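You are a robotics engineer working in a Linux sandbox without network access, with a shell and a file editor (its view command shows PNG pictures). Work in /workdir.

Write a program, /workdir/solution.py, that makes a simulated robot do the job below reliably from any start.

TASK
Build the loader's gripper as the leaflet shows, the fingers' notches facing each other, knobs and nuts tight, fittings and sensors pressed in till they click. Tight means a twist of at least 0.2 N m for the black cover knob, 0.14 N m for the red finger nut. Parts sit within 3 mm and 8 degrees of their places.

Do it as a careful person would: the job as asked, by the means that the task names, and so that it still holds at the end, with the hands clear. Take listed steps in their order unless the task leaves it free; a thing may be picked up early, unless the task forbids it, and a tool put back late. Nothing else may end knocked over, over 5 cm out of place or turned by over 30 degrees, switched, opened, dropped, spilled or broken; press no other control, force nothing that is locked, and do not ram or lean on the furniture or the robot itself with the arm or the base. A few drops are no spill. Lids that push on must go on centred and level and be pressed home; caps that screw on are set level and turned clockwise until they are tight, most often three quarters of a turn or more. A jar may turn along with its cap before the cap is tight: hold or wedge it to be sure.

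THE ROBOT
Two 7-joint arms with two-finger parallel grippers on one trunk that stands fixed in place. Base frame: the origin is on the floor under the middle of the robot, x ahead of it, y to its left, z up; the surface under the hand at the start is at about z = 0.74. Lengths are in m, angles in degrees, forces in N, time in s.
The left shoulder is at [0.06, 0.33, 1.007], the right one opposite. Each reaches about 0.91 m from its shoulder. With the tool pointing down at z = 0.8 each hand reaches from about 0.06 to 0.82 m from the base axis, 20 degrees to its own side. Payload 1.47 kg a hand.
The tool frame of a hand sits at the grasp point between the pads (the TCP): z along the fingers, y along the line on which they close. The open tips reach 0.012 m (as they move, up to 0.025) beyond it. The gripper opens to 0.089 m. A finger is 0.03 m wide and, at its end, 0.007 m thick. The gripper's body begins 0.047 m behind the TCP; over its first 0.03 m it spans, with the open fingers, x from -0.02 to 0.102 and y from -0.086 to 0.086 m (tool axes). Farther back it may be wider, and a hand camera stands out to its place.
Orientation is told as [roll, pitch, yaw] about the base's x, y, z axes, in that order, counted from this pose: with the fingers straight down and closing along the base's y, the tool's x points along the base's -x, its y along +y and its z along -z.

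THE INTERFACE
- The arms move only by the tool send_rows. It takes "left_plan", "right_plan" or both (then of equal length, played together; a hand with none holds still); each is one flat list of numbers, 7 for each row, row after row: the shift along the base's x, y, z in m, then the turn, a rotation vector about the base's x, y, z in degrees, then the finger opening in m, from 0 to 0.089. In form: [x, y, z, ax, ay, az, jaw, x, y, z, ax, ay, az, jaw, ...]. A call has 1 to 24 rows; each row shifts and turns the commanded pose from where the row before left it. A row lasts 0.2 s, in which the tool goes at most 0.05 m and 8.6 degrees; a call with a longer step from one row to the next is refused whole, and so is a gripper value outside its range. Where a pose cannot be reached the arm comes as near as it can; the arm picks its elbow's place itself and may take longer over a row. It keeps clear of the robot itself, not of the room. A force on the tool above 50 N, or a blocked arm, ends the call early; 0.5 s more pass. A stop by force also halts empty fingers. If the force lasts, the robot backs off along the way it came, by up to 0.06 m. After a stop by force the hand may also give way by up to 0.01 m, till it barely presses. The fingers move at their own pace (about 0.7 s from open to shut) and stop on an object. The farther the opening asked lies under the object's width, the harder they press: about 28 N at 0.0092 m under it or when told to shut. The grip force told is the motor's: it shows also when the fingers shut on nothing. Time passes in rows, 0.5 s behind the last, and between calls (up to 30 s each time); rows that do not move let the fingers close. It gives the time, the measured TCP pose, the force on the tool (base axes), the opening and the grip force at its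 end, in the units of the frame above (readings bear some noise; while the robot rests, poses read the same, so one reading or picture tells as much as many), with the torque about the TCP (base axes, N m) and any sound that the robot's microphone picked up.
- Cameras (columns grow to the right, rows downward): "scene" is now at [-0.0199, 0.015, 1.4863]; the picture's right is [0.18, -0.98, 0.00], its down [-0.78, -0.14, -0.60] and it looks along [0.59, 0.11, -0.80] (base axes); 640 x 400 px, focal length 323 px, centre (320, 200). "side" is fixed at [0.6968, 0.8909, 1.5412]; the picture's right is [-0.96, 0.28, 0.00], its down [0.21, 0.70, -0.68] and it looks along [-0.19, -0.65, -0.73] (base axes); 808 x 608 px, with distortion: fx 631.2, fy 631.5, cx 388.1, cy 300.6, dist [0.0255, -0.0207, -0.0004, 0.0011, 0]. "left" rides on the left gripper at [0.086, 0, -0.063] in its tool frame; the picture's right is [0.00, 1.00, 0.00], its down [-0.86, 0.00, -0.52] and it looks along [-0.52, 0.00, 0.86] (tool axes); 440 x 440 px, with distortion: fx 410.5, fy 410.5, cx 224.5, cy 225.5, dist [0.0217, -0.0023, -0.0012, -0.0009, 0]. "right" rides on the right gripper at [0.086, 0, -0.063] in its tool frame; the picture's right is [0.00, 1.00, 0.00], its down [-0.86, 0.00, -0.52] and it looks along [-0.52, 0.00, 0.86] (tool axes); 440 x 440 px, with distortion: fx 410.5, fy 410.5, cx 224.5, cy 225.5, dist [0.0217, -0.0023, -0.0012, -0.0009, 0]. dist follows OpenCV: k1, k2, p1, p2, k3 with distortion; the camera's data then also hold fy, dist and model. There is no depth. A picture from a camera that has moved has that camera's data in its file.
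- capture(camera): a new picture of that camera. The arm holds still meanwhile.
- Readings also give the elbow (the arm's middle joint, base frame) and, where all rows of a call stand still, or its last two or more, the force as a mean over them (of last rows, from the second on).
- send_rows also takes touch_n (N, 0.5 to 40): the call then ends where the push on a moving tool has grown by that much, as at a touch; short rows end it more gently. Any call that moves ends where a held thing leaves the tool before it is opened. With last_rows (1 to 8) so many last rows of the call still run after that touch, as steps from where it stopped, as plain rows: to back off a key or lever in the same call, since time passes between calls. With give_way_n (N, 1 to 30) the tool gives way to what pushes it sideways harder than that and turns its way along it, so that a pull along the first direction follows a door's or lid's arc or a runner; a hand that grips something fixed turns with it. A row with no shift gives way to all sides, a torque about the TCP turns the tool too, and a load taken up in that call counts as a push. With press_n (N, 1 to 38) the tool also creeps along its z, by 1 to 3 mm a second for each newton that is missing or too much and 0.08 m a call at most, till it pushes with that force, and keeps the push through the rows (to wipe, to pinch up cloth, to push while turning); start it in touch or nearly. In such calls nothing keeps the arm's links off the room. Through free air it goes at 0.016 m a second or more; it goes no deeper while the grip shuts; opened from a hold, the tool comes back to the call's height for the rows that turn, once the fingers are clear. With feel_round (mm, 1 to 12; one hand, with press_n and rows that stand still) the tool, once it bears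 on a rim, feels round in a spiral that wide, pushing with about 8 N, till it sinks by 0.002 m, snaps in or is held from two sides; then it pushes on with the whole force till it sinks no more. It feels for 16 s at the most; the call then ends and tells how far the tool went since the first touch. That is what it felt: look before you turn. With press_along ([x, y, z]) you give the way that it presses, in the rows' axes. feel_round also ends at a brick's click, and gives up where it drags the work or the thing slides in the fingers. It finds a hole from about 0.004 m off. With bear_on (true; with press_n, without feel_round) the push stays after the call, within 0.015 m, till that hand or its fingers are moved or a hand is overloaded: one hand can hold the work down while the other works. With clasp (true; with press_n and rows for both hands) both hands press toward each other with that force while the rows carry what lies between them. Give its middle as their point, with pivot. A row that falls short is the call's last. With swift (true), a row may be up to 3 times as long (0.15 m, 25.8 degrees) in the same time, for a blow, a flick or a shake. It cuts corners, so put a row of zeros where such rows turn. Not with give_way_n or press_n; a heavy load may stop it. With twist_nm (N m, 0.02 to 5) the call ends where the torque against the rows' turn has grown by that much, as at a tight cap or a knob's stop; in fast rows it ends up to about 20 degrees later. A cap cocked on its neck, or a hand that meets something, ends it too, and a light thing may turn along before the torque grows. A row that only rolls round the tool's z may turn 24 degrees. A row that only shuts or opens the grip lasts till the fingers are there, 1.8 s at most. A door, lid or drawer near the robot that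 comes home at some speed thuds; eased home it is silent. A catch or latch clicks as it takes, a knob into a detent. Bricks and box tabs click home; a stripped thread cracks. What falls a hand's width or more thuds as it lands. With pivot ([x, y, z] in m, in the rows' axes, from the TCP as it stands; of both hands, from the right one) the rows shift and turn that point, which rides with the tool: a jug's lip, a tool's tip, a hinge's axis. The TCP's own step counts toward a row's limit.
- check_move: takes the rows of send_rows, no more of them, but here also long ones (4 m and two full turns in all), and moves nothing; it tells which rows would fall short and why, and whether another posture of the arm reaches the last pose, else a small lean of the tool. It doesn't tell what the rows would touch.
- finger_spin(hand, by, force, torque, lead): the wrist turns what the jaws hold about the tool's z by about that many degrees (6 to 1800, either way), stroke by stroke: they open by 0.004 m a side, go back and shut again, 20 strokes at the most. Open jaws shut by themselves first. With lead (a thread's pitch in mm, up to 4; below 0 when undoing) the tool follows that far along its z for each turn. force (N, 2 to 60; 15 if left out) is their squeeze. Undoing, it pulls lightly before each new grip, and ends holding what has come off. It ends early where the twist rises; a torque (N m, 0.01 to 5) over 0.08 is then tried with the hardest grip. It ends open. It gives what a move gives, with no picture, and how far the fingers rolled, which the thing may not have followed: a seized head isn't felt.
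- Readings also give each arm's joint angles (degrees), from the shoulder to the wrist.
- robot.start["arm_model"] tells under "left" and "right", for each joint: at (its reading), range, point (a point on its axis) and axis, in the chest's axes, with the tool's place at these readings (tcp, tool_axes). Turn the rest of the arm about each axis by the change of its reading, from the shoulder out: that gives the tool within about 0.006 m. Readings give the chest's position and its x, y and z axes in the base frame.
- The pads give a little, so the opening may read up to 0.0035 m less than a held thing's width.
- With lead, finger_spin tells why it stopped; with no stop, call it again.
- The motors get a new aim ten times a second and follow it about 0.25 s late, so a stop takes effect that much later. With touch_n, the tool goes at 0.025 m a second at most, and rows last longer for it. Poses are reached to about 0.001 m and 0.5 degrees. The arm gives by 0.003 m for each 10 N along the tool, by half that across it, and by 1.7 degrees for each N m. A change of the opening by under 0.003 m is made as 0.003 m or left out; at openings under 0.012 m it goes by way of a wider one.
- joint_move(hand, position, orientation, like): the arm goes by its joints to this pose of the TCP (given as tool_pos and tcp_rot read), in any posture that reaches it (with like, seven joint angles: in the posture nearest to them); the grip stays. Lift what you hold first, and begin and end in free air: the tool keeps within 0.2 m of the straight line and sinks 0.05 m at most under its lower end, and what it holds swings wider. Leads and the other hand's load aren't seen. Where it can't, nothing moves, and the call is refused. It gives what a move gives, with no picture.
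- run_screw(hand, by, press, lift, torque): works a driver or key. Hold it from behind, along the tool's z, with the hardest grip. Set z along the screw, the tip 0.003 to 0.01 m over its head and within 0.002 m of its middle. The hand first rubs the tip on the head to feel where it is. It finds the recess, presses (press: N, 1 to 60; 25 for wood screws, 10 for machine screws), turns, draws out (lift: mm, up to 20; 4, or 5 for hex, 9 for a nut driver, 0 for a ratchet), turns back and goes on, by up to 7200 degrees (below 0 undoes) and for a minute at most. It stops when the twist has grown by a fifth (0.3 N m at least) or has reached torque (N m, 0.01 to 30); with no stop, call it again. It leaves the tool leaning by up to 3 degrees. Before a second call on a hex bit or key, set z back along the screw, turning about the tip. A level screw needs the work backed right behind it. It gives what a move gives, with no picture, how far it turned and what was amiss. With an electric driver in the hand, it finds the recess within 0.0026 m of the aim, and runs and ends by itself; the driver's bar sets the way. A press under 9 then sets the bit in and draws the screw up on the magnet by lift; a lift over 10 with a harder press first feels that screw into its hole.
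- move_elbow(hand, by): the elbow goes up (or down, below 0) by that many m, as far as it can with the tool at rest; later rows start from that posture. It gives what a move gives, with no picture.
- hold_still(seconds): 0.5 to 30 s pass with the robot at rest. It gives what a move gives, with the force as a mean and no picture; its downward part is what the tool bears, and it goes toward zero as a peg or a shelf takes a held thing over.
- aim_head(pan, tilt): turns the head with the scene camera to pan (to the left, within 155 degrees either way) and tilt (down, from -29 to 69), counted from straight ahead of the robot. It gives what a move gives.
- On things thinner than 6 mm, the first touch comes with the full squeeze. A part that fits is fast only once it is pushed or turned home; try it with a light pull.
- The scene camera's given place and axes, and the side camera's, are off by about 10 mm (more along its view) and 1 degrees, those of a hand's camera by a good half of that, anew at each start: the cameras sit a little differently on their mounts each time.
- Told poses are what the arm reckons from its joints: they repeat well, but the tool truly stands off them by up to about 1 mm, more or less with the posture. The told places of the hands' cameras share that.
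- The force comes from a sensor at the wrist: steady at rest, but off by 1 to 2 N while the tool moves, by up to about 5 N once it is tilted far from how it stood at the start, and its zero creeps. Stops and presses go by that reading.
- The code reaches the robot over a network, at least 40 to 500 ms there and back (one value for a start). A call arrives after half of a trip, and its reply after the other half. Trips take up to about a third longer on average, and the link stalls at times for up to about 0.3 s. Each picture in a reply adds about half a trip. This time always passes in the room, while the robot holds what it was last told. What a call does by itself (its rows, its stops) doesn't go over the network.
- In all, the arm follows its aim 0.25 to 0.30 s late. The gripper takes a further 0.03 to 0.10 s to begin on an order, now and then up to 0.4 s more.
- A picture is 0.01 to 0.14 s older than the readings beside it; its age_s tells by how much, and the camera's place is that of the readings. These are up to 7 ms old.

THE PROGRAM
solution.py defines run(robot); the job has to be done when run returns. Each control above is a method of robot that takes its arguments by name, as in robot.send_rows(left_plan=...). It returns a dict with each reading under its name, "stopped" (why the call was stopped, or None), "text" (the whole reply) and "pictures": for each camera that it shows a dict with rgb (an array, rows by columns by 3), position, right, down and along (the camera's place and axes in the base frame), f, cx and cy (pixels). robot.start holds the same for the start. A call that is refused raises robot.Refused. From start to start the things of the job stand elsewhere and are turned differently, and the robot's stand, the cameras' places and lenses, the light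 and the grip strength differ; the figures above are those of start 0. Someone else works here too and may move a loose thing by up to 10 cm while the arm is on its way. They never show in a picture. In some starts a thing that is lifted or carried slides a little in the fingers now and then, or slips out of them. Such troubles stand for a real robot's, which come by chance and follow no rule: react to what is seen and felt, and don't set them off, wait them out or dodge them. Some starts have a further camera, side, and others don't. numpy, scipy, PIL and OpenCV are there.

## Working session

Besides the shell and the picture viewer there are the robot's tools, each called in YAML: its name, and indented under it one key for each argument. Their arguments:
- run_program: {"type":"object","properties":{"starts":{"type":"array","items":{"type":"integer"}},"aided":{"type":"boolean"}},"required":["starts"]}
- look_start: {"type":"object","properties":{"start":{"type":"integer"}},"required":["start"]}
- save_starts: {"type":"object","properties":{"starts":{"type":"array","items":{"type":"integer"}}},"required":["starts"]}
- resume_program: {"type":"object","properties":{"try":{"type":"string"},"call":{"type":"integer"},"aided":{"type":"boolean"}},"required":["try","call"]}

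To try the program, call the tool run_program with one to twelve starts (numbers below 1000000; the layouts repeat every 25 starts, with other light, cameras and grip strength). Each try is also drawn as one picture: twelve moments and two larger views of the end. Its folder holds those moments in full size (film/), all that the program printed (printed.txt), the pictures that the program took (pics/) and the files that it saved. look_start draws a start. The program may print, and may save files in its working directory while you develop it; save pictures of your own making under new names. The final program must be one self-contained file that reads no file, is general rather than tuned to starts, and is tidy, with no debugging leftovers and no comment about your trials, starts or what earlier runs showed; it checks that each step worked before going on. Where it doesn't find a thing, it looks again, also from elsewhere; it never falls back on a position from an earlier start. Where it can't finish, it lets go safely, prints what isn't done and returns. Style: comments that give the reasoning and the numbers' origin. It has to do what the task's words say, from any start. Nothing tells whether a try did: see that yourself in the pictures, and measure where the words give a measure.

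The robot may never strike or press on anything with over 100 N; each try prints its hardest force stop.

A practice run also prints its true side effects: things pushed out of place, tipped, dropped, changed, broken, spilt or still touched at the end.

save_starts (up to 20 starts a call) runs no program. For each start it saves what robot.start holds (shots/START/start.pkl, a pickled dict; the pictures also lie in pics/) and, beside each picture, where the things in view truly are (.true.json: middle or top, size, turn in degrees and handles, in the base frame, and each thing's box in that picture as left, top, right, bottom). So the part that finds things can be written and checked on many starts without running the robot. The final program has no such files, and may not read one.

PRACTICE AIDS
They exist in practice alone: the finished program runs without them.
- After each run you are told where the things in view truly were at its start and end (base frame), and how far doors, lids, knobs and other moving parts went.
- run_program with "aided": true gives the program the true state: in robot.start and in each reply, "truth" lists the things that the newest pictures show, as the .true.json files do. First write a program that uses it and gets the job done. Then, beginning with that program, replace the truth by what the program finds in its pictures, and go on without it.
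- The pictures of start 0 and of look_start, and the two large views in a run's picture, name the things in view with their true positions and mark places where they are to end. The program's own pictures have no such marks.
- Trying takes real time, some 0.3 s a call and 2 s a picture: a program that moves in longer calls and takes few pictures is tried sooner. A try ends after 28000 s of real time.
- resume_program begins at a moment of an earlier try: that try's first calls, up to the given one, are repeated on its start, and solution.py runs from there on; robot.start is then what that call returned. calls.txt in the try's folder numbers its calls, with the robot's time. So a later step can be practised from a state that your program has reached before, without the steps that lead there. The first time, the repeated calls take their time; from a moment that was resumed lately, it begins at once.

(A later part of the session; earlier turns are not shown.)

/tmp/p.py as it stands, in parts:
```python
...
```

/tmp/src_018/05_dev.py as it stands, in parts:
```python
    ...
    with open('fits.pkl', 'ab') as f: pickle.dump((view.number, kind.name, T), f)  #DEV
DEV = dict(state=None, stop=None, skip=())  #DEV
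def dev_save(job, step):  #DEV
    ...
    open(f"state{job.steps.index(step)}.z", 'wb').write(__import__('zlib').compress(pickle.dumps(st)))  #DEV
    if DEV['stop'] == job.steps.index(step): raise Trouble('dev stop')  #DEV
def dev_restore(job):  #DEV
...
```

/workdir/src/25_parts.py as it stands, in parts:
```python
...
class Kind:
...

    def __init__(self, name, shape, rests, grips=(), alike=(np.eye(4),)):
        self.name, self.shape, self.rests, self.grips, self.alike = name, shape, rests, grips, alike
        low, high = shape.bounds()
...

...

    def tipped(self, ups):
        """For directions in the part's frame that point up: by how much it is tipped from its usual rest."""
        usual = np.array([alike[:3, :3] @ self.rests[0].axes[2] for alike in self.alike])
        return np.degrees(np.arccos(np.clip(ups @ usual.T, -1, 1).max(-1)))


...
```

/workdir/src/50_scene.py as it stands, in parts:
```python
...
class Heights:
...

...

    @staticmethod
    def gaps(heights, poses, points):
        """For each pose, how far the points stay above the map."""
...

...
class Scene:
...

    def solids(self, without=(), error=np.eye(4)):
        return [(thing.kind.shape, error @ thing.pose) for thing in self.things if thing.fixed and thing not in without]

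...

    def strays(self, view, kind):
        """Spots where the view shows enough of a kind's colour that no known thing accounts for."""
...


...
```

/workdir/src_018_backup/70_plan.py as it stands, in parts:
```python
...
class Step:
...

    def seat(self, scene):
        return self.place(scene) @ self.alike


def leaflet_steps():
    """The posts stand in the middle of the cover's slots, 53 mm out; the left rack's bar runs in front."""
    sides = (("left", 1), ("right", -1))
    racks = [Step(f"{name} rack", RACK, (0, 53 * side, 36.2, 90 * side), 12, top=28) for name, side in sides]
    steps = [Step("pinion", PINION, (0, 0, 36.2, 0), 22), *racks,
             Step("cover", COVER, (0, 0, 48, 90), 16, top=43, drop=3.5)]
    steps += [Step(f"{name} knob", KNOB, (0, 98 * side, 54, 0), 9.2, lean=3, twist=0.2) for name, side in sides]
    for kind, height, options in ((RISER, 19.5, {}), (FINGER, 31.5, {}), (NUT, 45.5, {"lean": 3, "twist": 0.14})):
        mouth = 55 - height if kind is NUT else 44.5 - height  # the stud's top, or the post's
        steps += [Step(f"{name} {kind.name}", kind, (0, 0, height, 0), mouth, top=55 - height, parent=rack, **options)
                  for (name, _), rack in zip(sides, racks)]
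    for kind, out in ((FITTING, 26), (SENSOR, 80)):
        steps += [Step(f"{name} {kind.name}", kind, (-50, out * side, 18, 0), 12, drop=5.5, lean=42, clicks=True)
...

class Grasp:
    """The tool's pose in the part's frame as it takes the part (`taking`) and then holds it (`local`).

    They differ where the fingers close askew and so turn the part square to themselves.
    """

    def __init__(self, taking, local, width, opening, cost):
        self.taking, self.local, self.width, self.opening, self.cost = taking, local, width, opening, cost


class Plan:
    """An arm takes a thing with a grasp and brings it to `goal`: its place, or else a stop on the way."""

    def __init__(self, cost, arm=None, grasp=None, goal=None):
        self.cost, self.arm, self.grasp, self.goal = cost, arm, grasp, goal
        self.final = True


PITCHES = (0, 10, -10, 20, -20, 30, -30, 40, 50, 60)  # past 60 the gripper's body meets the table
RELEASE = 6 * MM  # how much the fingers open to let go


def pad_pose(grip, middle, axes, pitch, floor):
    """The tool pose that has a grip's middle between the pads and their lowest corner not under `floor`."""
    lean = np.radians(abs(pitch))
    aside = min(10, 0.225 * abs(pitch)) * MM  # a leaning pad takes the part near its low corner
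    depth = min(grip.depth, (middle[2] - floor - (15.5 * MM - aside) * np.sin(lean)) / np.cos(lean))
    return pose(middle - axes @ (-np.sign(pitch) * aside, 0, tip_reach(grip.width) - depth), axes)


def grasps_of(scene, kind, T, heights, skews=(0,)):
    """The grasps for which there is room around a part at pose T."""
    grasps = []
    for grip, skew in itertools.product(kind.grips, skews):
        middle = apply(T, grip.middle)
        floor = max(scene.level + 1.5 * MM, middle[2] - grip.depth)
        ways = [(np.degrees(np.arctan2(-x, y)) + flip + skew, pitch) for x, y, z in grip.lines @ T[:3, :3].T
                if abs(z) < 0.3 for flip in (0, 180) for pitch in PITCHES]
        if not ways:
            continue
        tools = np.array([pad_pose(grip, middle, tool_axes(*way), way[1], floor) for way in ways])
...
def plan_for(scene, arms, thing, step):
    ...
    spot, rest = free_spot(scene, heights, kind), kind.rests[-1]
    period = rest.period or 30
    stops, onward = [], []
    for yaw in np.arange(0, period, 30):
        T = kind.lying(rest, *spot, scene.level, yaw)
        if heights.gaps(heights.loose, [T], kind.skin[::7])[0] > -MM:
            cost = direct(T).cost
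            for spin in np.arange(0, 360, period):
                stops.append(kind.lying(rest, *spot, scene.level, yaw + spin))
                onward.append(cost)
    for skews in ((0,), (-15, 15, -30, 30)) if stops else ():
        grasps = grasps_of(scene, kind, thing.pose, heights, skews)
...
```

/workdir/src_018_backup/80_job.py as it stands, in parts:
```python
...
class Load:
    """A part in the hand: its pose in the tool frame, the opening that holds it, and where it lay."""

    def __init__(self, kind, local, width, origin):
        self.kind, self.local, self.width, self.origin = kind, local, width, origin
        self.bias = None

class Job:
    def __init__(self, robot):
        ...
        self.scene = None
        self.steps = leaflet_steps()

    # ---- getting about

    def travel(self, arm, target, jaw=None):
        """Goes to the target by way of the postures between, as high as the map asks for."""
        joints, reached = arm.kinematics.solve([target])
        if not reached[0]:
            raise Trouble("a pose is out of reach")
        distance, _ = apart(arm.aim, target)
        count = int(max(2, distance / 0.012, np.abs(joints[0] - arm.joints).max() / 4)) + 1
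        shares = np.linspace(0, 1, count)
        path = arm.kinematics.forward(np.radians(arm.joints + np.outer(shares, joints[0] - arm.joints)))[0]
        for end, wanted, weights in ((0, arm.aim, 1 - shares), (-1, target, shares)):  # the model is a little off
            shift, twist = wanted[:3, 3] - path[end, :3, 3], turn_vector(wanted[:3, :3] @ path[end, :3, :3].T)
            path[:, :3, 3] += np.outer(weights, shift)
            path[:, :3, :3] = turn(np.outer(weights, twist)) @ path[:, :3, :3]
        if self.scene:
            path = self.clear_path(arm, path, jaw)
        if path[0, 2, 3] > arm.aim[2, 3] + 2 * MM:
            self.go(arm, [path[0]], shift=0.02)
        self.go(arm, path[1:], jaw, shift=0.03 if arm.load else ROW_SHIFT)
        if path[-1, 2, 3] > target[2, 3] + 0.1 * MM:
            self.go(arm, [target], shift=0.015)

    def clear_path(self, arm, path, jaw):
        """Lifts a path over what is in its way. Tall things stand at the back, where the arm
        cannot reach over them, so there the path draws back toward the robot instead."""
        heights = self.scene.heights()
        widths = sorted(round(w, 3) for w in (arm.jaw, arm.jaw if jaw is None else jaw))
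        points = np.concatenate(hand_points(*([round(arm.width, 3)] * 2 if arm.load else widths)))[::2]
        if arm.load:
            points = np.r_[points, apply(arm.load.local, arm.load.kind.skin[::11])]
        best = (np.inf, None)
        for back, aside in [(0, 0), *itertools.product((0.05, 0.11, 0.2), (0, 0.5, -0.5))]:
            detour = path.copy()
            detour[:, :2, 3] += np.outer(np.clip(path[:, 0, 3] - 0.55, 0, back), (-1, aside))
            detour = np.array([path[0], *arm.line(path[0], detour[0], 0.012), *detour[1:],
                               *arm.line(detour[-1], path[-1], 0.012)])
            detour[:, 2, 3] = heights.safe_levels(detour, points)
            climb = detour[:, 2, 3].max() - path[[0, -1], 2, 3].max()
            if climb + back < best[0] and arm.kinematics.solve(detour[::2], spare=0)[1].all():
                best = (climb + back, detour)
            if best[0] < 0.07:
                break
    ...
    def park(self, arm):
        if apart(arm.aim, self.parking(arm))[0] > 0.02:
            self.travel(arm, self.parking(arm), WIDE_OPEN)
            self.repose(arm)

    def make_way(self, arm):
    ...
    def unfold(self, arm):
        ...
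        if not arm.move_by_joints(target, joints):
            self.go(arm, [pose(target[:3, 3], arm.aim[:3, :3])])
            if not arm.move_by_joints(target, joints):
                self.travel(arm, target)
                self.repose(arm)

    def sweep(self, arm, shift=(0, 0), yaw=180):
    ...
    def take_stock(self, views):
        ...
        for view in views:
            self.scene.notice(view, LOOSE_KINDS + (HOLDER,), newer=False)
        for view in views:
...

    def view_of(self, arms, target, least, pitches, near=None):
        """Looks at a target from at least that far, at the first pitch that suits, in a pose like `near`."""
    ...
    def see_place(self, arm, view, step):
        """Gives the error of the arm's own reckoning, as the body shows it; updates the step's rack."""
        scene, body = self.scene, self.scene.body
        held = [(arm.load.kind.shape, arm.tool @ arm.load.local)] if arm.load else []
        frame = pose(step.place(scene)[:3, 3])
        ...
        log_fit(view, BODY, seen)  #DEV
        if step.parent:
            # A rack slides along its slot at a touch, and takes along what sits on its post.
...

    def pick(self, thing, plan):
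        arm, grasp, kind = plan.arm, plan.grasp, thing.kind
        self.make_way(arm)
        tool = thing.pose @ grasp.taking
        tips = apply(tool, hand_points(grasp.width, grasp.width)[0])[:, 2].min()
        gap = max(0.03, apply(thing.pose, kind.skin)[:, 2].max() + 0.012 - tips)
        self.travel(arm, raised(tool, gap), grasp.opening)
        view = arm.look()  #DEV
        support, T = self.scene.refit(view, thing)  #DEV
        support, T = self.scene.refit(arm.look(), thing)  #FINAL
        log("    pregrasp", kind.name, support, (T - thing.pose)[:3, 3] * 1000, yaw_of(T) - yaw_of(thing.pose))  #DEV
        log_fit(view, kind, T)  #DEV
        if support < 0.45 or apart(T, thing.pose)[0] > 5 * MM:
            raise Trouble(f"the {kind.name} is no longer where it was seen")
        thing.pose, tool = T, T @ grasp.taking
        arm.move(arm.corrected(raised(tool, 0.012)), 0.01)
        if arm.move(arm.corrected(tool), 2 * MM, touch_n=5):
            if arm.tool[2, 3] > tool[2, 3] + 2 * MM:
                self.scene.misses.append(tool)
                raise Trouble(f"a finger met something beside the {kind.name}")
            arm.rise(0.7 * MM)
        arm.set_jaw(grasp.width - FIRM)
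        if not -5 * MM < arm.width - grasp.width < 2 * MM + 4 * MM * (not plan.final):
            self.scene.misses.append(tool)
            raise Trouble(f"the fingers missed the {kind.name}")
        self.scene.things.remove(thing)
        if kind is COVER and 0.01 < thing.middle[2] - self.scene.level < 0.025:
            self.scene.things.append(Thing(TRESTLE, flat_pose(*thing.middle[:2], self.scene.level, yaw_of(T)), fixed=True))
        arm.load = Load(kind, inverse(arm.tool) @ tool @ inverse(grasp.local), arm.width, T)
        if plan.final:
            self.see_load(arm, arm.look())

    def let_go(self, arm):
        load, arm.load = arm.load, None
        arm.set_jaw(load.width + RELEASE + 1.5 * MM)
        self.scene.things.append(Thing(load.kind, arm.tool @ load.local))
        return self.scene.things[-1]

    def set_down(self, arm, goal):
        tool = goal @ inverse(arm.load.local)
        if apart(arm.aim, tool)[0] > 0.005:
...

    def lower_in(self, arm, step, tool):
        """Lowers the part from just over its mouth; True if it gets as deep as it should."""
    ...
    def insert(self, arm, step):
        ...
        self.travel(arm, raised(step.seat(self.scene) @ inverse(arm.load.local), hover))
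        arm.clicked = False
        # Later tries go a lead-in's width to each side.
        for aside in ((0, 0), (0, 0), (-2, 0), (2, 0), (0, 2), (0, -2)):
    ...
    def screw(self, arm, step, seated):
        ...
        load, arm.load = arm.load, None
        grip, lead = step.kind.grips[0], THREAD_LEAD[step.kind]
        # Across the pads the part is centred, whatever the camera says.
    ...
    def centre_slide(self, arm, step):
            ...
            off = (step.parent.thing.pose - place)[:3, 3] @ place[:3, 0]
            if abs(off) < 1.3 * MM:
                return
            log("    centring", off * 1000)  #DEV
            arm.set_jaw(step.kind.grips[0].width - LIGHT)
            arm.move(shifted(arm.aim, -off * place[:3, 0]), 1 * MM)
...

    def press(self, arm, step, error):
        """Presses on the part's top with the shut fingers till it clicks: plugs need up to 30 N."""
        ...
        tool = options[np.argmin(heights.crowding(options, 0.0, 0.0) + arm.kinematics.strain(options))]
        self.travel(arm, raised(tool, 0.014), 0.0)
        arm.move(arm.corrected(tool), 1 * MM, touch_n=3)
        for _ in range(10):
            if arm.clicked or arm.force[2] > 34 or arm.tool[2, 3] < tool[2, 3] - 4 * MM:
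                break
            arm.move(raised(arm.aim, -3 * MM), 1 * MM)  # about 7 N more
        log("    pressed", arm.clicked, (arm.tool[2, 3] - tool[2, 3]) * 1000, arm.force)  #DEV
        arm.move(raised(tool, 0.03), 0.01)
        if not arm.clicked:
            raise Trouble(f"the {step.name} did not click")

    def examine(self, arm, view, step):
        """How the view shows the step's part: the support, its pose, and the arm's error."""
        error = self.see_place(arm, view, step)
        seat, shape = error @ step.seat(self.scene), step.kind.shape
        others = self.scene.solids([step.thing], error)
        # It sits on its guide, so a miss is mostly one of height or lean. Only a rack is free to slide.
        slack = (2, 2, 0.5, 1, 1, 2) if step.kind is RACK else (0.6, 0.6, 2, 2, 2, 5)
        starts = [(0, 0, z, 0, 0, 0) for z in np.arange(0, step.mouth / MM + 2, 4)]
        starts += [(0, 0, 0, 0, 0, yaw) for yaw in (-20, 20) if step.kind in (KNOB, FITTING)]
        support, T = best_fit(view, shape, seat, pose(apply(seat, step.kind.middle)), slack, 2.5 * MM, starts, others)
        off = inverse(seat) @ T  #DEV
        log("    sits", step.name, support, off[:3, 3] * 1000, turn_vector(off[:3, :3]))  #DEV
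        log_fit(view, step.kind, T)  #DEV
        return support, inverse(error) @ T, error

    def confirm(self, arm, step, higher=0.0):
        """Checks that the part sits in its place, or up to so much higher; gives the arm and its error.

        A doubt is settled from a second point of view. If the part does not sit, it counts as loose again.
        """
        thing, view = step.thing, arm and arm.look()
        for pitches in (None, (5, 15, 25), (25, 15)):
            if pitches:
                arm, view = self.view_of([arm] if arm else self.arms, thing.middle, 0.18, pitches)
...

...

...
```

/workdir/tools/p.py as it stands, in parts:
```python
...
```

```bash
cd /workdir && cat > /tmp/e3.py <<'E'
exec(open('/workdir/tools/p.py').read())
# one grip for each kind
s=open('/workdir/src/25_parts.py').read()
s=re.sub(r'\[(Grip\(.*?\))\](?=[,)])', r'\1', s)
s=s.replace('def __init__(self, name, shape, rests, grips=(), alike=(np.eye(4),)):','def __init__(self, name, shape, rests, grip=None, alike=(np.eye(4),)):')
s=s.replace('self.name, self.shape, self.rests, self.grips, self.alike = name, shape, rests, grips, alike','self.name, self.shape, self.rests, self.grip, self.alike = name, shape, rests, grip, alike')
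open('/workdir/src/25_parts.py','w').write(s)

sub('70_plan.py', '''    def seat(self, scene):
        return self.place(scene) @ self.alike
''', '''    def seat(self, scene):
        return self.place(scene) @ self.alike

    def accepts(self, scene, T, higher=0.0):
        """Whether a part at pose T sits in the place, or up to so much higher; if so, notes which way round."""
        place, middle = self.place(scene), self.kind.middle
        alike = min(self.kind.alike, key=lambda alike: apart(place @ alike, T)[1])
        seat = place @ alike
        shift = apply(T, middle) - apply(seat, middle)
        # The task allows 3 mm and 8 degrees. Round parts have a pose that counts every 15 degrees.
        near = np.linalg.norm(shift[:2]) < 2.5 * MM and shift[2] < 2.5 * MM + higher
        if near and T[:3, 2] @ seat[:3, 2] > np.cos(np.radians(6)) and apart(seat, T)[1] < 10:
            self.alike = alike
            return True
        return False
''')
between('70_plan.py', 'class Grasp:', None, '''class Grasp:
    """The tool's pose in the part's frame as it takes the part (`taking`) and then holds it (`local`).

    They differ where the fingers close askew and so turn the part square to themselves.
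    """

    def __init__(self, taking, local, opening, cost=0.0):
        self.taking, self.local, self.opening, self.cost = taking, local, opening, cost


class Plan:
    """An arm takes a thing with a grasp and brings it to `goal`: its place (`final`), or else a stop on the way."""

    def __init__(self, cost=np.inf, arm=None, grasp=None, goal=None):
        self.cost, self.arm, self.grasp, self.goal = cost, arm, grasp, goal
        self.final = False

    @property
    def shoves(self):
        """Whether the fingers stay shut and push the thing along."""
        return self.grasp.opening == 0


PITCHES = (0, 10, -10, 20, -20, 30, -30, 40, 50, 60)  # past 60 the gripper's body meets the table, past -30 its camera
RELEASE = 6 * MM  # how much the fingers open to let go
HEADROOM = 0.05  # the hand comes and goes by a pose about this much higher


def pad_pose(grip, middle, axes, aside, depth):
    """The tool pose that has a grip's middle between the pads, `aside` of their middle and `depth` from their tips."""
    return pose(middle - axes @ (aside, 0, tip_reach(grip.width) - depth), axes)


def grasps_of(scene, kind, T, heights, skews=(0,)):
    """The grasps for which there is room around a part that lies in its usual rest at pose T."""
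    grip, grasps = kind.grip, []
    middle = apply(T, grip.middle)
    floor = max(scene.level + 1.5 * MM, middle[2] - grip.depth)  # of the pads' lowest corner
    for skew in skews:
        tools = []
        for (x, y, z), flip, pitch in itertools.product(grip.lines @ T[:3, :3].T, (0, 180), PITCHES):
            if abs(z) < 0.2:
                lean = np.radians(abs(pitch))
                aside = min(10, 0.225 * abs(pitch)) * MM  # a leaning pad takes the part near its low corner
                depth = min(grip.depth, (middle[2] - floor - (15.5 * MM - aside) * np.sin(lean)) / np.cos(lean))
                axes = tool_axes(np.degrees(np.arctan2(-x, y)) + flip + skew, pitch)
                tools.append(pad_pose(grip, middle, axes, -np.sign(pitch) * aside, depth))
        tools = np.array(tools)
        squared = flat_pose(*middle, skew) @ pose(-middle) @ T
        span = round(grip.width + 0.031 * np.sin(np.radians(abs(skew))), 4)
        # Where it is cramped, the fingers open less or stay higher.
        choices = [(min(span + spare, WIDE_OPEN), rise) for rise in (0, 3 * MM, 6 * MM) for spare in (12 * MM, 6 * MM)
                   if not rise or floor + rise <= middle[2] - grip.least]
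        costs = np.full((len(choices), len(tools)), np.inf)
        for row, (opening, rise) in enumerate(choices):
            todo = costs.min(0) > 0.7 * row
            costs[row, todo] = 0.7 * row + heights.crowding(raised(tools[todo], rise), grip.width, opening)
        for tool, row, cost in zip(tools, costs.argmin(0), costs.min(0)):
            opening, rise = choices[row]
            if np.isfinite(cost):
                tool = raised(tool, rise)
                cost += scene.ill_fame(tool) + tilt_of(tool) / 15 + abs(skew) / 10
                grasps.append(Grasp(inverse(T) @ tool, inverse(squared) @ tool, opening, cost))
    return grasps


def best_move(arms, kind, T, grasps, goals, heights, lean, drop=0.0, onward=0.0):
    """The cheapest Plan from pose T to one of the goals, each of which has an `onward` cost."""
    best = Plan()
    if not grasps:
        return best
    takings = T @ np.array([grasp.taking for grasp in grasps])
    ends = np.array(goals)[None] @ np.array([grasp.local for grasp in grasps])[:, None]
    upright = tilt_of(ends) <= lean
    if not upright.any():
        return best
    # With round parts many pairs of grasp and goal end in the same tool pose.
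    _, first, again = np.unique(np.round(ends[upright].reshape(-1, 16) + 1e-5, 3), axis=0,
                                return_index=True, return_inverse=True)
    distinct = ends[upright][first]
    room = 0.5 * heights.crowding(raised(distinct, drop), kind.grip.width, kind.grip.width + RELEASE)
    for arm in arms:
        put = room + tilt_of(distinct) / 10
        # More to spare here, as the hand has to make up for a part that slides in the fingers.
        put[np.isfinite(put)] += arm.kinematics.strain(distinct[np.isfinite(put)], HEADROOM, spare=12)
        costs = np.full(upright.shape, np.inf)
        costs[upright] = put[again.ravel()]
        useful = np.isfinite(costs).any(1)
        costs[useful] += arm.kinematics.strain(takings[useful], HEADROOM)[:, None]
        costs += np.array([grasp.cost for grasp in grasps])[:, None] + onward
        i, j = np.unravel_index(costs.argmin(), costs.shape)
        if costs[i, j] < best.cost:
            best = Plan(costs[i, j], arm, grasps[i], goals[j])
    return best


HANDY = np.array([0.45, 0.0])  # around here both hands reach in any yaw


def free_spot(scene, heights, kind):
    spots = HANDY + np.array(list(itertools.product(np.arange(-0.09, 0.13, 0.01), np.arange(-0.25, 0.25, 0.01))))
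    room = np.minimum(heights.room(scene.level)[cells_of(spots)], kind.radius + 0.055)
    return spots[np.argmax(room - 0.1 * np.linalg.norm(spots - HANDY, axis=1))]


def plan_for(scene, arms, thing, step):
    """Straight to the place if one arm can do that; else to a spot from which one can."""
    kind, heights = thing.kind, scene.heights(without=thing)
    places = [step.place(scene) @ alike for alike in kind.alike]

    def direct(T):
        return best_move(arms, kind, T, grasps_of(scene, kind, T, heights), places, heights, step.lean, step.drop)

    plan = direct(thing.pose)
    if plan.arm:
        plan.final = True
        return plan
    spot, rest = free_spot(scene, heights, kind), kind.rests[-1]
    period = rest.period or 360
    stops, onward = [], []
    for yaw in np.arange(0, rest.period or 30, 30):
        T = kind.lying(rest, *spot, scene.level, yaw)
        if heights.gaps(heights.loose, [T], kind.skin[::7])[0] > -MM:
            variants = [T @ alike for alike in kind.alike if kind.tipped_by((T @ alike)[2, :3]) < 1]
            stops += variants
            onward += [direct(T).cost] * len(variants)
    for skews in ((0,), (-15, 15, -30, 30)) if stops else ():
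        grasps = grasps_of(scene, kind, thing.pose, heights, skews)
        plan = best_move(arms, kind, thing.pose, grasps, stops, heights, 62, 3 * MM, np.array(onward))
        if plan.arm:
            return plan
    return plan_shove(scene, arms, thing)


def tumbled_grasps(scene, thing, heights):
    """The grasps for which there is room around a part that lies any way up."""
    grip, T = thing.kind.grip, thing.pose
    lines, tools, costs = grip.lines @ T[:3, :3].T, [], []
    for x, y, z in np.r_[lines, -lines]:
        roll = np.degrees(np.arcsin(np.clip(z, -1, 1)))
        square_on = turn((0, 0, np.degrees(np.arctan2(-x, y)))) @ turn((roll, 0, 0))
        for pitch in PITCHES if abs(roll) < 42 else ():
            axes = square_on @ tool_axes(0, pitch)
            for along, aside, depth in itertools.product((0, -3, 2), (0, -7, 7), (5, 2)):  # mm
                tools.append(pad_pose(grip, apply(T, grip.middle + along * MM * UP), axes, aside * MM, depth * MM))
                costs.append(abs(roll) / 10 + abs(pitch) / 30 + abs(along) / 4 + abs(aside) / 14 + 1 - depth / 5)
    tools, costs, grasps = np.reshape(tools, (-1, 4, 4)), np.array(costs), []
    for spare, dearer in ((12 * MM, 0), (6 * MM, 1)):
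        crowding = heights.crowding(tools, grip.width, grip.width + spare)
        hand = np.concatenate(hand_points(grip.width + spare, grip.width + spare))[::2]
        fits = np.isfinite(crowding)
        for rise in (0, 0.007, 0.015, 0.03):  # nor may the hand meet the part itself on its way down
            fits[fits] = ~thing.kind.shape.contains(apply_each(inverse(T) @ raised(tools[fits], rise), hand)).any(1)
        grasps += [Grasp(inverse(T) @ tool, inverse(T) @ tool, grip.width + spare, cost + dearer + scene.ill_fame(tool))
                   for tool, cost in zip(tools[fits], (costs + crowding)[fits])]
        tools, costs = tools[~fits], costs[~fits]
    return grasps


def plan_righting(scene, arms, thing):
    """Lays a tumbled part on the open mat, turned toward its usual rest as far as the hand can pitch."""
    kind, heights = thing.kind, scene.heights(without=thing)
    grasps = tumbled_grasps(scene, thing, heights)
    if not grasps:
        return plan_shove(scene, arms, thing)
    holds = np.array([grasp.local for grasp in grasps])
    fingers, rest = hand_points(kind.grip.width, kind.grip.width + RELEASE)
    costs, lows = np.zeros((2, len(PITCHES), len(grasps)))
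    for row, pitch in enumerate(PITCHES):
        up = tool_axes(0, pitch)[2]
        ups = holds[:, :3, :3] @ up  # in the part's frame
        part_low = (kind.skin[::9] @ ups.T).min(0) - (holds[:, :3, 3] * ups).sum(1)
        lows[row] = np.minimum(part_low, min((fingers @ up).min() - 1 * MM, (rest @ up).min() - 5 * MM))
        # Tipped by under 25 degrees a part settles by itself; else it had best lie square, on its side.
        tipped = kind.tipped_by(ups)
        costs[row] = tipped / 12 + (tipped > 25) * (6 + np.abs(wrap(tipped, 90)) / 10) + (part_low - lows[row]) / (2 * MM)
    totals = costs.min(0) + [grasp.cost for grasp in grasps]
    totals = np.array([totals + arm.kinematics.strain(thing.pose @ holds, HEADROOM) for arm in arms])
    spot = free_spot(scene, heights, kind)
    for index in np.argsort(totals, axis=None)[:min(np.isfinite(totals).sum(), 30)]:
        arm, i = arms[index // len(grasps)], index % len(grasps)
        row, middle = costs[:, i].argmin(), apply(inverse(holds[i]), kind.middle)
        ends = np.array([pose((*(spot - (axes @ middle)[:2]), scene.level - lows[row, i]), axes)
                         for axes in (tool_axes(yaw, PITCHES[row]) for yaw in range(0, 360, 20))])
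        goals = ends @ inverse(holds[i])
        put = arm.kinematics.strain(ends, HEADROOM) + heights.crowding(ends, kind.grip.width, kind.grip.width + RELEASE)
        put[heights.gaps(heights.loose, goals, kind.skin[::7]) < -2 * MM] = np.inf
        if np.isfinite(put.min()):
            return Plan(totals.flat[index], arm, grasps[i], goals[put.argmin()])
    return plan_shove(scene, arms, thing)


def shoving_poses(thing, way):
    """Tool poses with the shut fingers 4 mm behind a part, to push it that way; and their costs."""
    skin, across = apply(thing.pose, thing.kind.skin), np.cross(UP, way)
    foot, top = skin[:, 2].min(), skin[:, 2].max()
    # A low push slides a part. A high one topples it, which suits one that stands on edge.
    levels = [foot + 2 * MM, foot + 0.55 * (top - foot), top - 4 * MM]
    tools, costs = [], []
    for yaw, pitch, (rank, level) in itertools.product((0, 90, 180, 270), (0, 20, 40), enumerate(levels)):
        axes = tool_axes(np.degrees(np.arctan2(way[1], way[0])) + yaw, pitch)
        fingers = hand_points(0.0, 0.0)[0] @ axes.T
        lift = level - fingers[:, 2].min()
        tips = fingers[fingers[:, 2] + lift < level + 4 * MM]
        met = skin[skin[:, 2] > level]
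        behind = (met @ way).min() - 4 * MM - (fingers[fingers[:, 2] + lift < top] @ way).max()
        for aside in (0, -8 * MM, 8 * MM):
            tools.append(pose(behind * way + ((met.mean(0) - tips.mean(0)) @ across + aside) * across + lift * UP, axes))
            costs.append(abs(rank - thing.tumbled) + pitch / 20 + abs(aside) / (8 * MM) + (yaw % 180 == 0) / 2)
    return np.array(tools), np.array(costs)


def plan_shove(scene, arms, thing):
    """Pushes a part that no grasp reaches toward open mat."""
    kind, heights = thing.kind, scene.heights(without=thing)
    room, half = heights.room(scene.level), np.ptp(kind.skin, axis=0) / 2
    # The part may graze what it lies against, so only its core has to pass.
    core = apply(thing.pose, kind.middle + (kind.skin[::5] - kind.middle) * (1 - 2.5 * MM / half)) + MM * UP
    pushes = []
    for way in np.c_[polar(1.0, yaw_of(scene.body.pose) + np.arange(0, 360, 15)), np.zeros(24)]:
        shifts = np.outer(np.arange(0.01, 0.22, 0.01), way)
        free = np.minimum.accumulate(heights.gaps(heights.exact, [pose(shift) for shift in shifts], core)) > 0
        for shift in shifts[free][3::3]:
            end = thing.middle + shift
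            worth = min(room[cells_of(end)], 0.08) - 0.3 * max(0.25, np.linalg.norm(end[:2] - HANDY))
            pushes.append((0.15 * np.linalg.norm(shift) - worth, way, shift))
    for _, way, shift in sorted(pushes, key=lambda push: push[0]):
        tools, costs = shoving_poses(thing, way)
        costs += [scene.ill_fame(tool) for tool in tools]
        for share in np.linspace(0, 1, int(np.linalg.norm(shift) / 0.012) + 1):
            left = np.isfinite(costs)
            costs[left] += 0.1 * heights.crowding(pose(share * shift) @ tools[left], 0.0, 0.0)
        tools, costs = tools[np.isfinite(costs)], costs[np.isfinite(costs)]
        costs = np.array([costs + arm.kinematics.strain(tools, HEADROOM) + arm.kinematics.strain(pose(shift) @ tools, HEADROOM)
                          for arm in arms])
        if np.isfinite(costs).any():
            which, i = np.unravel_index(costs.argmin(), costs.shape)
            taking = inverse(thing.pose) @ tools[i]
            return Plan(costs.min(), arms[which], Grasp(taking, taking, 0.0), shifted(thing.pose, shift))
    return Plan()
''')
sub('70_plan.py', '''    period = rest.period or 360
    stops, onward = [], []
    for yaw in np.arange(0, rest.period or 30, 30):
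        T = kind.lying(rest, *spot, scene.level, yaw)
        if heights.gaps(heights.loose, [T], kind.skin[::7])[0] > -MM:
            variants = [T @ alike for alike in kind.alike if kind.tipped_by((T @ alike)[2, :3]) < 1]
            stops += variants
            onward += [direct(T).cost] * len(variants)
''', '''    period = rest.period or 30
    stops, onward = [], []
    for yaw in np.arange(0, period, 30):
        T = kind.lying(rest, *spot, scene.level, yaw)
        if heights.gaps(heights.loose, [T], kind.skin[::7])[0] > -MM:
            cost = direct(T).cost
            for spin in np.arange(0, 360, period):
                stops.append(kind.lying(rest, *spot, scene.level, yaw + spin))
                onward.append(cost)
''')
sub('25_parts.py', '''    def tipped(self, ups):
        """For directions in the part's frame that point up: by how much it is tipped from its usual rest."""
        usual = np.array([alike[:3, :3] @ self.rests[0].axes[2] for alike in self.alike])
        return np.degrees(np.arccos(np.clip(ups @ usual.T, -1, 1).max(-1)))
''', '''    def tipped_by(self, ups):
        """For directions in the part's frame that point up: by how much it is tipped from its usual rest."""
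        usual = np.array([alike[:3, :3] @ self.rests[0].axes[2] for alike in self.alike])
        return np.degrees(np.arccos(np.clip(ups @ usual.T, -1, 1).max(-1)))

    def settled(self, T, level):
        """The pose in its usual rest on that level that is nearest to T."""
        rest = self.rests[-1]
        axes = max(((T @ alike)[:3, :3] @ rest.axes.T for alike in self.alike), key=lambda axes: axes[2, 2])
        return self.lying(rest, *apply(T, self.middle)[:2], level, yaw_of(axes))
''')
sub('50_scene.py', '''    def solids(self, without=()''', '''    def ill_fame(self, tool):
        """An extra cost for a tool pose like one at which the fingers have failed."""
        return 8 * sum(np.less(apart(tool, miss), (0.01, 8)).all() for miss in self.misses)

    def solids(self, without=()''')
sub('50_scene.py', '''    def strays(self''', '''    def reckoning_error(self, view, spot, held=()):
        """Where the view shows the body, against where it is known to be: the arm's error around a spot."""
        others = self.solids([self.body]) + list(held)
        seen = fit(view, BODY.shape, self.body.pose, pose(spot), (1, 1, 0.7, 0.15, 0.15, 0.2), 2.5 * MM, others)
        error = seen @ inverse(self.body.pose)  #DEV
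        log("    error", (apply(error, spot) - spot) * 1000, turn_vector(error[:3, :3]), support_of(view, BODY.shape, seen, others))  #DEV
        log_fit(view, BODY, seen)  #DEV
        return seen @ inverse(self.body.pose)

    def strays(self''')

# ---- job
between('80_job.py', '    def travel(self, arm, target, jaw=None):', '    @staticmethod\n    def parking', '''    def travel(self, arm, target, jaw=None):
        """Goes to the target by way of the postures between, as high as the map asks for."""
        joints, short = arm.kinematics.solve([target], spare=3)
        if short[0] > MM:
            raise Trouble("a pose is out of reach")
        distance, _ = apart(arm.aim, target)
        count = int(max(2, distance / 0.012, np.abs(joints[0] - arm.joints).max() / 4)) + 1
        postures = np.linspace(arm.joints, joints[0], count)
        path, shares = arm.kinematics.forward(np.radians(postures))[0], np.linspace(0, 1, count)
        for end, wanted, weights in ((0, arm.aim, 1 - shares), (-1, target, shares)):  # the model is a little off
            shift, twist = wanted[:3, 3] - path[end, :3, 3], turn_vector(wanted[:3, :3] @ path[end, :3, :3].T)
            path[:, :3, 3] += np.outer(weights, shift)
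            path[:, :3, :3] = turn(np.outer(weights, twist)) @ path[:, :3, :3]
        if self.scene:
            path, postures = self.clear_path(arm, path, postures, jaw)
        if path[0, 2, 3] > arm.aim[2, 3] + 2 * MM:
            arm.move(path[0], 0.02)
        if jaw is not None and abs(jaw - arm.jaw) > 0.1 * MM:
            arm.set_jaw(jaw)
        arm.follow_postures(path, postures)
        if path[-1, 2, 3] > target[2, 3] + 0.1 * MM:
            arm.follow([target], shift=0.015)

    def clear_path(self, arm, path, postures, jaw):
        """Lifts a path over what is in its way. Tall things stand at the back, where the arm
        cannot reach over them, so there the path draws back toward the robot instead."""
        heights = self.scene.heights()
        widths = sorted(round(w, 3) for w in (arm.jaw, arm.jaw if jaw is None else jaw))
        points = np.concatenate(hand_points(*([round(arm.width, 3)] * 2 if arm.load else widths)))[::2]
        if arm.load:
            points = np.r_[points, apply(arm.load.local, arm.load.kind.skin[::11])]
        best = (np.inf, None, None)
        for back, aside in [(0, 0), *itertools.product((0.05, 0.11, 0.2), (0, 0.5, -0.5))]:
            detour = path.copy()
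            detour[:, :2, 3] += np.outer(np.clip(path[:, 0, 3] - 0.5, 0, back), (-1, aside))
            out, home = arm.line(path[0], detour[0], 0.012), arm.line(detour[-1], path[-1], 0.012)
            detour = np.array([path[0], *out, *detour[1:], *home])
            detour[:, 2, 3] = heights.safe_levels(detour, points)
            near = np.pad(postures, ((len(out), len(home)), (0, 0)), "edge")
            joints, short = arm.kinematics.solve(detour, 0, near)
            # The model is good to 6 mm, so a path that falls short by that much is a last choice.
            cost = detour[:, 2, 3].max() - path[[0, -1], 2, 3].max() + back + 40 * short.max()
            if cost < best[0] and short.max() < 8 * MM and np.abs(np.diff(joints, axis=0)).max() < 30:
                best = (cost, detour, joints)
            if best[0] < 0.07:
                break
        if best[1] is None:
            raise Trouble("there is no clear way")
        return best[1:]

''')
sub('80_job.py', '''            self.travel(arm, self.parking(arm), WIDE_OPEN)
            self.repose(arm)
''', '''            self.travel(arm, self.parking(arm), WIDE_OPEN)
''')
sub('80_job.py', '''            self.go(arm, [pose(target[:3, 3], arm.aim[:3, :3])])
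            if not arm.move_by_joints(target, joints):
                self.travel(arm, target)
                self.repose(arm)
''', '''            arm.follow([pose(target[:3, 3], arm.aim[:3, :3])])
            if not arm.move_by_joints(target, joints):
                self.travel(arm, target)
''')
sub('80_job.py', 'LOOSE_KINDS + (HOLDER,)', 'LOOSE_KINDS + WOODEN_KINDS')
between('80_job.py', '    def view_of(self', '    @staticmethod\n    def see_load', '''    def view_of(self, arms, target, least, pitches, near=None, unlike=()):
        """Looks at a target from at least that far, at the first pitch that suits, in a pose
        like `near` and from another side than the views `unlike`. Gives the arm and the view."""
        heights = self.scene.heights()
        options, costs = [], []
        for extra, rank, yaw in itertools.product((0, 0.05, 0.1, 0.18), range(len(pitches)), range(0, 360, 15)):
            options.append(eye_pose(target, least + extra, yaw, pitches[rank]))
            costs.append(extra * 20 + rank + (0 if near is None else apart(options[-1], near)[1] / 120))
        options, points = np.array(options), np.concatenate(hand_points(WIDE_OPEN, WIDE_OPEN))[::2]
        costs = np.where(heights.gaps(heights.wide, options, points) > 0.012, costs, np.inf)
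        sight_lines = -(options @ CAMERA)[:, :3, 2]
        rays = target + sight_lines[:, None] * np.arange(0.02, 0.12, 0.005)[:, None]
        costs += 0.5 * Stack(self.scene.solids()).contains(rays).sum(1)
        for view in unlike:
            costs += 10 * np.exp(-np.linalg.norm(sight_lines + view.pose[:3, 2], axis=1) / 0.4)
        costs = np.array([costs + arm.kinematics.strain(options) for arm in arms])
        if not np.isfinite(costs.min()):
            raise Trouble("there is no room to look from")
        which, option = np.unravel_index(costs.argmin(), costs.shape)
        arm = arms[which]
        self.make_way(arm)
        self.travel(arm, options[option], WIDE_OPEN)
        return arm, arm.look()

    def look_over(self, thing, plan, least, pitches):
        """Looks down on where a thing was seen and updates the scene; gives what is found of its kind."""
        arms, near = ([plan.arm], thing.pose @ plan.grasp.taking) if plan.arm else (self.arms, None)
        _, view = self.view_of(arms, (*thing.middle[:2], self.scene.level), least, pitches, near)
        found = self.scene.notice(view)
        self.scene.carve(view)
        return [other for other in found if other.kind is thing.kind]

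    def choose(self, step):
        """The known part that suits the step best: plainly seen, on the step's side, and free to take."""
        side = np.sign(step.place(self.scene)[1, 3] - self.scene.body.pose[1, 3])
        choices = []
        for thing in sorted(self.scene.loose(step.kind), key=lambda thing: -side * thing.middle[1] - 3 * min(thing.merit, 0.4)):
            plan = plan_for(self.scene, self.arms, thing, step)
            if plan.arm and not plan.shoves:
                return thing, plan
            choices.append((thing, plan))
        return min(choices, key=lambda choice: choice[1].arm is None)

    def restock(self, kind):
        """Surveys the mat anew for a part that is missing, from other places each time."""
        self.surveys += 1
        shift = ((0.05, -0.08), (-0.05, 0.06), (0, 0))[self.surveys % 3]
        views = [view for arm in self.arms for view in self.sweep(arm, shift)]
        self.take_stock(views)
        if not self.scene.loose(kind):
            spots = [spot for view in views for spot in self.scene.strays(view, kind)
                     if 0.25 < spot[0] < self.scene.body.pose[0, 3] + 0.3 and abs(spot[1]) < 0.65]
            log("strays", np.array(spots))  #DEV
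            if spots:  # it may be there, but not in its usual rest
                self.scene.lost = Thing(kind, pose(spots[self.surveys % len(spots)]))
            raise Trouble(f"no {kind.name} is to be seen lying on the mat")

    def locate(self, step):
        """A part for the step, freshly seen from near by, and the plan for it."""
        for _ in range(4):
            if not self.scene.loose(step.kind):
                self.restock(step.kind)
            thing, plan = self.choose(step)
            # From 0.4 m the view takes in the 10 cm by which someone may have moved the part.
            found = (self.look_over(thing, plan, 0.2 + step.kind.radius, (LOOKING_DOWN, 42))
                     or self.look_over(thing, plan, 0.4, (20, 42, LOOKING_DOWN)))
            if found:
                thing = min(found, key=lambda other: np.linalg.norm(other.middle - thing.middle))
                plan = plan_for(self.scene, self.arms, thing, step)
                if not plan.arm:
                    self.scene.lost = thing
                    raise Trouble(f"no way was found to take the {step.kind.name}")
                return thing, plan
            if thing in self.scene.things:
                self.scene.things.remove(thing)
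        raise Trouble(f"no {step.kind.name} was found where it had been seen")

    def hunt(self):
        """Looks for the lost part from three sides: from near by if its whereabouts are in the
        scene, else from far enough to take in where it may have bounced. True if it shows."""
        scene, lost = self.scene, self.scene.lost
        target, distance, reach = lost.middle, 0.18 + 0.8 * lost.kind.radius, 0.025
        if lost not in scene.things:
            target[2], distance, reach = scene.heights().exact[cells_of(target)], 0.33, 0.14
        arm, view = self.view_of(self.arms, target, distance, (LOOKING_DOWN, 42, 20))
        views = [view]
        for _ in range(2):
            views.append(self.view_of([arm], target, distance, (0, 60, 10, 20), unlike=views)[1])
        for view in views:
            view.pose = inverse(scene.reckoning_error(view, target)) @ view.pose
        scene.things = [thing for thing in scene.things if thing is not lost]
        log_hunt(scene, views, lost, reach)  #DEV
        found = Hunt(scene, lost.kind, views).find(lost, reach)
        log("  HUNT", lost.kind.name, reach, "merit", found.merit, found.middle * 1000, "from", lost.middle * 1000, "tipped", found.kind.tipped_by(found.pose[2, :3]), [v.number for v in views], np.array([support_of(v, found.shape, found.pose, scene.solids())[0] for v in views]))  #DEV
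        if found.merit < 0.15:
            return False
        scene.lost = found
        scene.things.append(found)
        return True

''')
between('80_job.py', '''        scene, body = self.scene, self.scene.body
        held =''', '        if step.parent:', '''        scene = self.scene
        held = [(arm.load.kind.shape, arm.tool @ arm.load.local)] if arm.load else []
        error = scene.reckoning_error(view, step.place(scene)[:3, 3], held)
''')
between('80_job.py', '    def pick(self, thing, plan):', '    def lower_in(', '''    def pick(self, thing, plan):
        arm, grasp, kind, width = plan.arm, plan.grasp, thing.kind, thing.kind.grip.width
        self.make_way(arm)
        tool = thing.pose @ grasp.taking
        tips = apply(tool, hand_points(width, width)[0])[:, 2].min()
        gap = max(0.03, apply(thing.pose, kind.skin)[:, 2].max() + 0.012 - tips)
        self.travel(arm, raised(tool, gap), grasp.opening)
        view = arm.look()  #DEV
        support, T = self.scene.refit(view, thing)  #DEV
        support, T = self.scene.refit(arm.look(), thing)  #FINAL
        log("    pregrasp", kind.name, support, (T - thing.pose)[:3, 3] * 1000, yaw_of(T) - yaw_of(thing.pose))  #DEV
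        log_fit(view, kind, T)  #DEV
        if support < (0.3 if thing.tumbled else 0.45) or apart(T, thing.pose)[0] > 5 * MM:
            raise Trouble(f"the {kind.name} is no longer where it was seen")
        thing.pose, tool = T, T @ grasp.taking
        arm.move(arm.corrected(raised(tool, gap - 0.018)), 0.01)
        self.reach_down(arm, tool)
        arm.set_jaw(width - FIRM)
        if not -5 * MM < arm.width - width < 2 * MM + 4 * MM * (not plan.final):
            self.scene.misses.append(tool)
            raise Trouble(f"the fingers missed the {kind.name}")
        self.scene.forget(thing)
        if kind is COVER and not thing.tumbled and thing.middle[2] > self.scene.level + 0.01:
            self.scene.things.append(Thing(TRESTLE, flat_pose(*thing.middle[:2], self.scene.level, yaw_of(T))))
        local = inverse(arm.tool) @ tool @ inverse(grasp.local)
        arm.load = Load(kind, local, arm.width, plan.goal if thing.tumbled else T)
        if plan.final:
            self.see_load(arm, arm.look())

    def reach_down(self, arm, tool):
        if arm.move(arm.corrected(tool), 2 * MM, touch_n=5):
            if arm.tool[2, 3] > tool[2, 3] + 2 * MM:
                self.scene.misses.append(tool)
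                raise Trouble("a finger met something on its way down")
            arm.rise(0.7 * MM)

    def let_go(self, arm):
        """Gives the Thing that was the arm's load."""
        load, arm.load = arm.load, None
        arm.set_jaw(arm.width + RELEASE + 1.5 * MM)
        return Thing(load.kind, arm.tool @ load.local)

    def set_down(self, arm, goal):
        """Puts the load on the mat, by touch; without a goal, on whatever lies straight below."""
        if goal is None:
            arm.move(raised(arm.aim, self.scene.level - arm.aim[2, 3]), 4 * MM, touch_n=3)
        elif apart(arm.aim, tool := goal @ inverse(arm.load.local))[0] > 0.005:
            self.travel(arm, raised(tool, 0.018))
            arm.move(raised(tool, -8 * MM), 1.5 * MM, touch_n=3)
        thing = self.let_go(arm)
        self.scene.things.append(thing)
        arm.rise(0.04)
        return thing

    def shove(self, thing, plan):
        arm, tool, shift = plan.arm, thing.pose @ plan.grasp.taking, (plan.goal - thing.pose)[:3, 3]
        self.make_way(arm)
        self.travel(arm, raised(tool, 0.025), 0.0)
        self.reach_down(arm, tool)
        if arm.move(shifted(arm.aim, shift), 5 * MM, touch_n=12):  # far more than any part takes to slide
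            self.scene.misses.append(tool)
        thing.pose = shifted(thing.pose, (arm.tool - tool)[:3, 3] * (1, 1, 0))
        arm.move(shifted(arm.aim, -4 * MM * unit(shift)))
        arm.rise(0.04)

    def relocate(self, thing, plan):
        """Brings a thing to a stop on its way; gives its record there."""
        log("  relocate", plan.arm.hand, "shove" * plan.shoves, plan.cost, tilt_of(thing.pose @ plan.grasp.taking), tilt_of(plan.goal @ plan.grasp.local), thing.middle, apply(plan.goal, thing.kind.middle), thing.kind.tipped_by(plan.goal[2, :3]))  #DEV
        if plan.shoves:
            self.shove(thing, plan)
            return thing
        self.pick(thing, plan)
        return self.set_down(plan.arm, plan.goal)

''')
sub('50_scene.py', '''    def ill_fame(self''', '''    def forget(self, thing):
        self.things = [other for other in self.things if other is not thing]
        self.lost = None if self.lost is thing else self.lost

    def ill_fame(self''')
sub('80_job.py', 'grip, lead = step.kind.grips[0], THREAD_LEAD[step.kind]', 'grip, lead = step.kind.grip, THREAD_LEAD[step.kind]')
sub('80_job.py', 'step.kind.grips[0].width', 'step.kind.grip.width', 2)
sub('80_job.py', 'if abs(off) < 1.3 * MM:', 'if abs(off) < 0.9 * MM:')
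between('80_job.py', '    def press(self', '        self.travel(arm, raised(tool, 0.014), 0.0)', '''    def press(self, step):
        """Presses on the part's top with the shut fingers till it clicks: plugs need up to 30 N. Gives the arm."""
        top = apply(step.place(self.scene), (0, 0, step.kind.shape.bounds()[1, 2]))
        options = [pose(top - axes[:, 2] * tip_reach(0), axes) for axes in
                   [tool_axes(yaw_of(self.scene.body.pose) + yaw) for yaw in range(0, 360, 15)]]
        crowding = self.scene.heights(without=step.thing).crowding(options, 0.0, 0.0)
        costs = np.array([crowding + arm.kinematics.strain(options, HEADROOM) + 5 * np.linalg.norm(arm.tool[:3, 3] - top)
                          for arm in self.arms])
        which, option = np.unravel_index(costs.argmin(), costs.shape)
        arm, tool = self.arms[which], options[option]
        self.make_way(arm)
''')
sub('80_job.py', '''            if arm.clicked or arm.force[2] > 34''', '''            if self.clicked or arm.force[2] > 34''')
sub('80_job.py', '''"    pressed", arm.clicked''', '''"    pressed", self.clicked''')
sub('80_job.py', '''        if not arm.clicked:
            raise Trouble(f"the {step.name} did not click")
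''', '''        if not self.clicked:
            raise Trouble(f"the {step.name} did not click")
        return arm
''')
sub('80_job.py', '''        arm.clicked = False
''', '''        for each in self.arms:
            each.clicked = False
''')
sub('80_job.py', '''        self.steps = leaflet_steps()
''', '''        self.steps = leaflet_steps()
        self.surveys = 0

    @property
    def clicked(self):
        """Whether a click was heard since the last part came to its place."""
        return any(arm.clicked for arm in self.arms)
''')
between('80_job.py', '    def examine(self', None, '''    def examine(self, arm, view, step):
        """How the view shows the step's part: the support and its pose."""
        error = self.see_place(arm, view, step)
        seat, shape = error @ step.seat(self.scene), step.kind.shape
        others = self.scene.solids([step.thing], error)
        # It sits on its guide, so a miss is mostly one of height or lean. Only a rack is free to slide.
        slack = (2, 2, 0.5, 1, 1, 2) if step.kind is RACK else (0.6, 0.6, 2, 2, 2, 5)
        starts = [(0, 0, z, 0, 0, 0) for z in np.arange(0, step.mouth / MM + 2, 4)]
        starts += [(0, 0, 0, 0, 0, yaw) for yaw in (-20, 20) if step.kind in (KNOB, FITTING)]
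        support, T = best_fit(view, shape, seat, pose(apply(seat, step.kind.middle)), slack, 2.5 * MM, starts, others)
        off = inverse(seat) @ T  #DEV
        log("    sits", step.name, support, off[:3, 3] * 1000, turn_vector(off[:3, :3]))  #DEV
        log_fit(view, step.kind, T)  #DEV
        return support, inverse(error) @ T

    def confirm(self, arm, step, higher=0.0):
        """Checks that the part sits in its place, or up to so much higher; gives its pose.

        The first look is from where `arm` stands; a doubt is settled from other sides.
        """
        thing, views = step.thing, []
        for _ in range(3):
            if arm and not views:
                views.append(arm.look())
            else:
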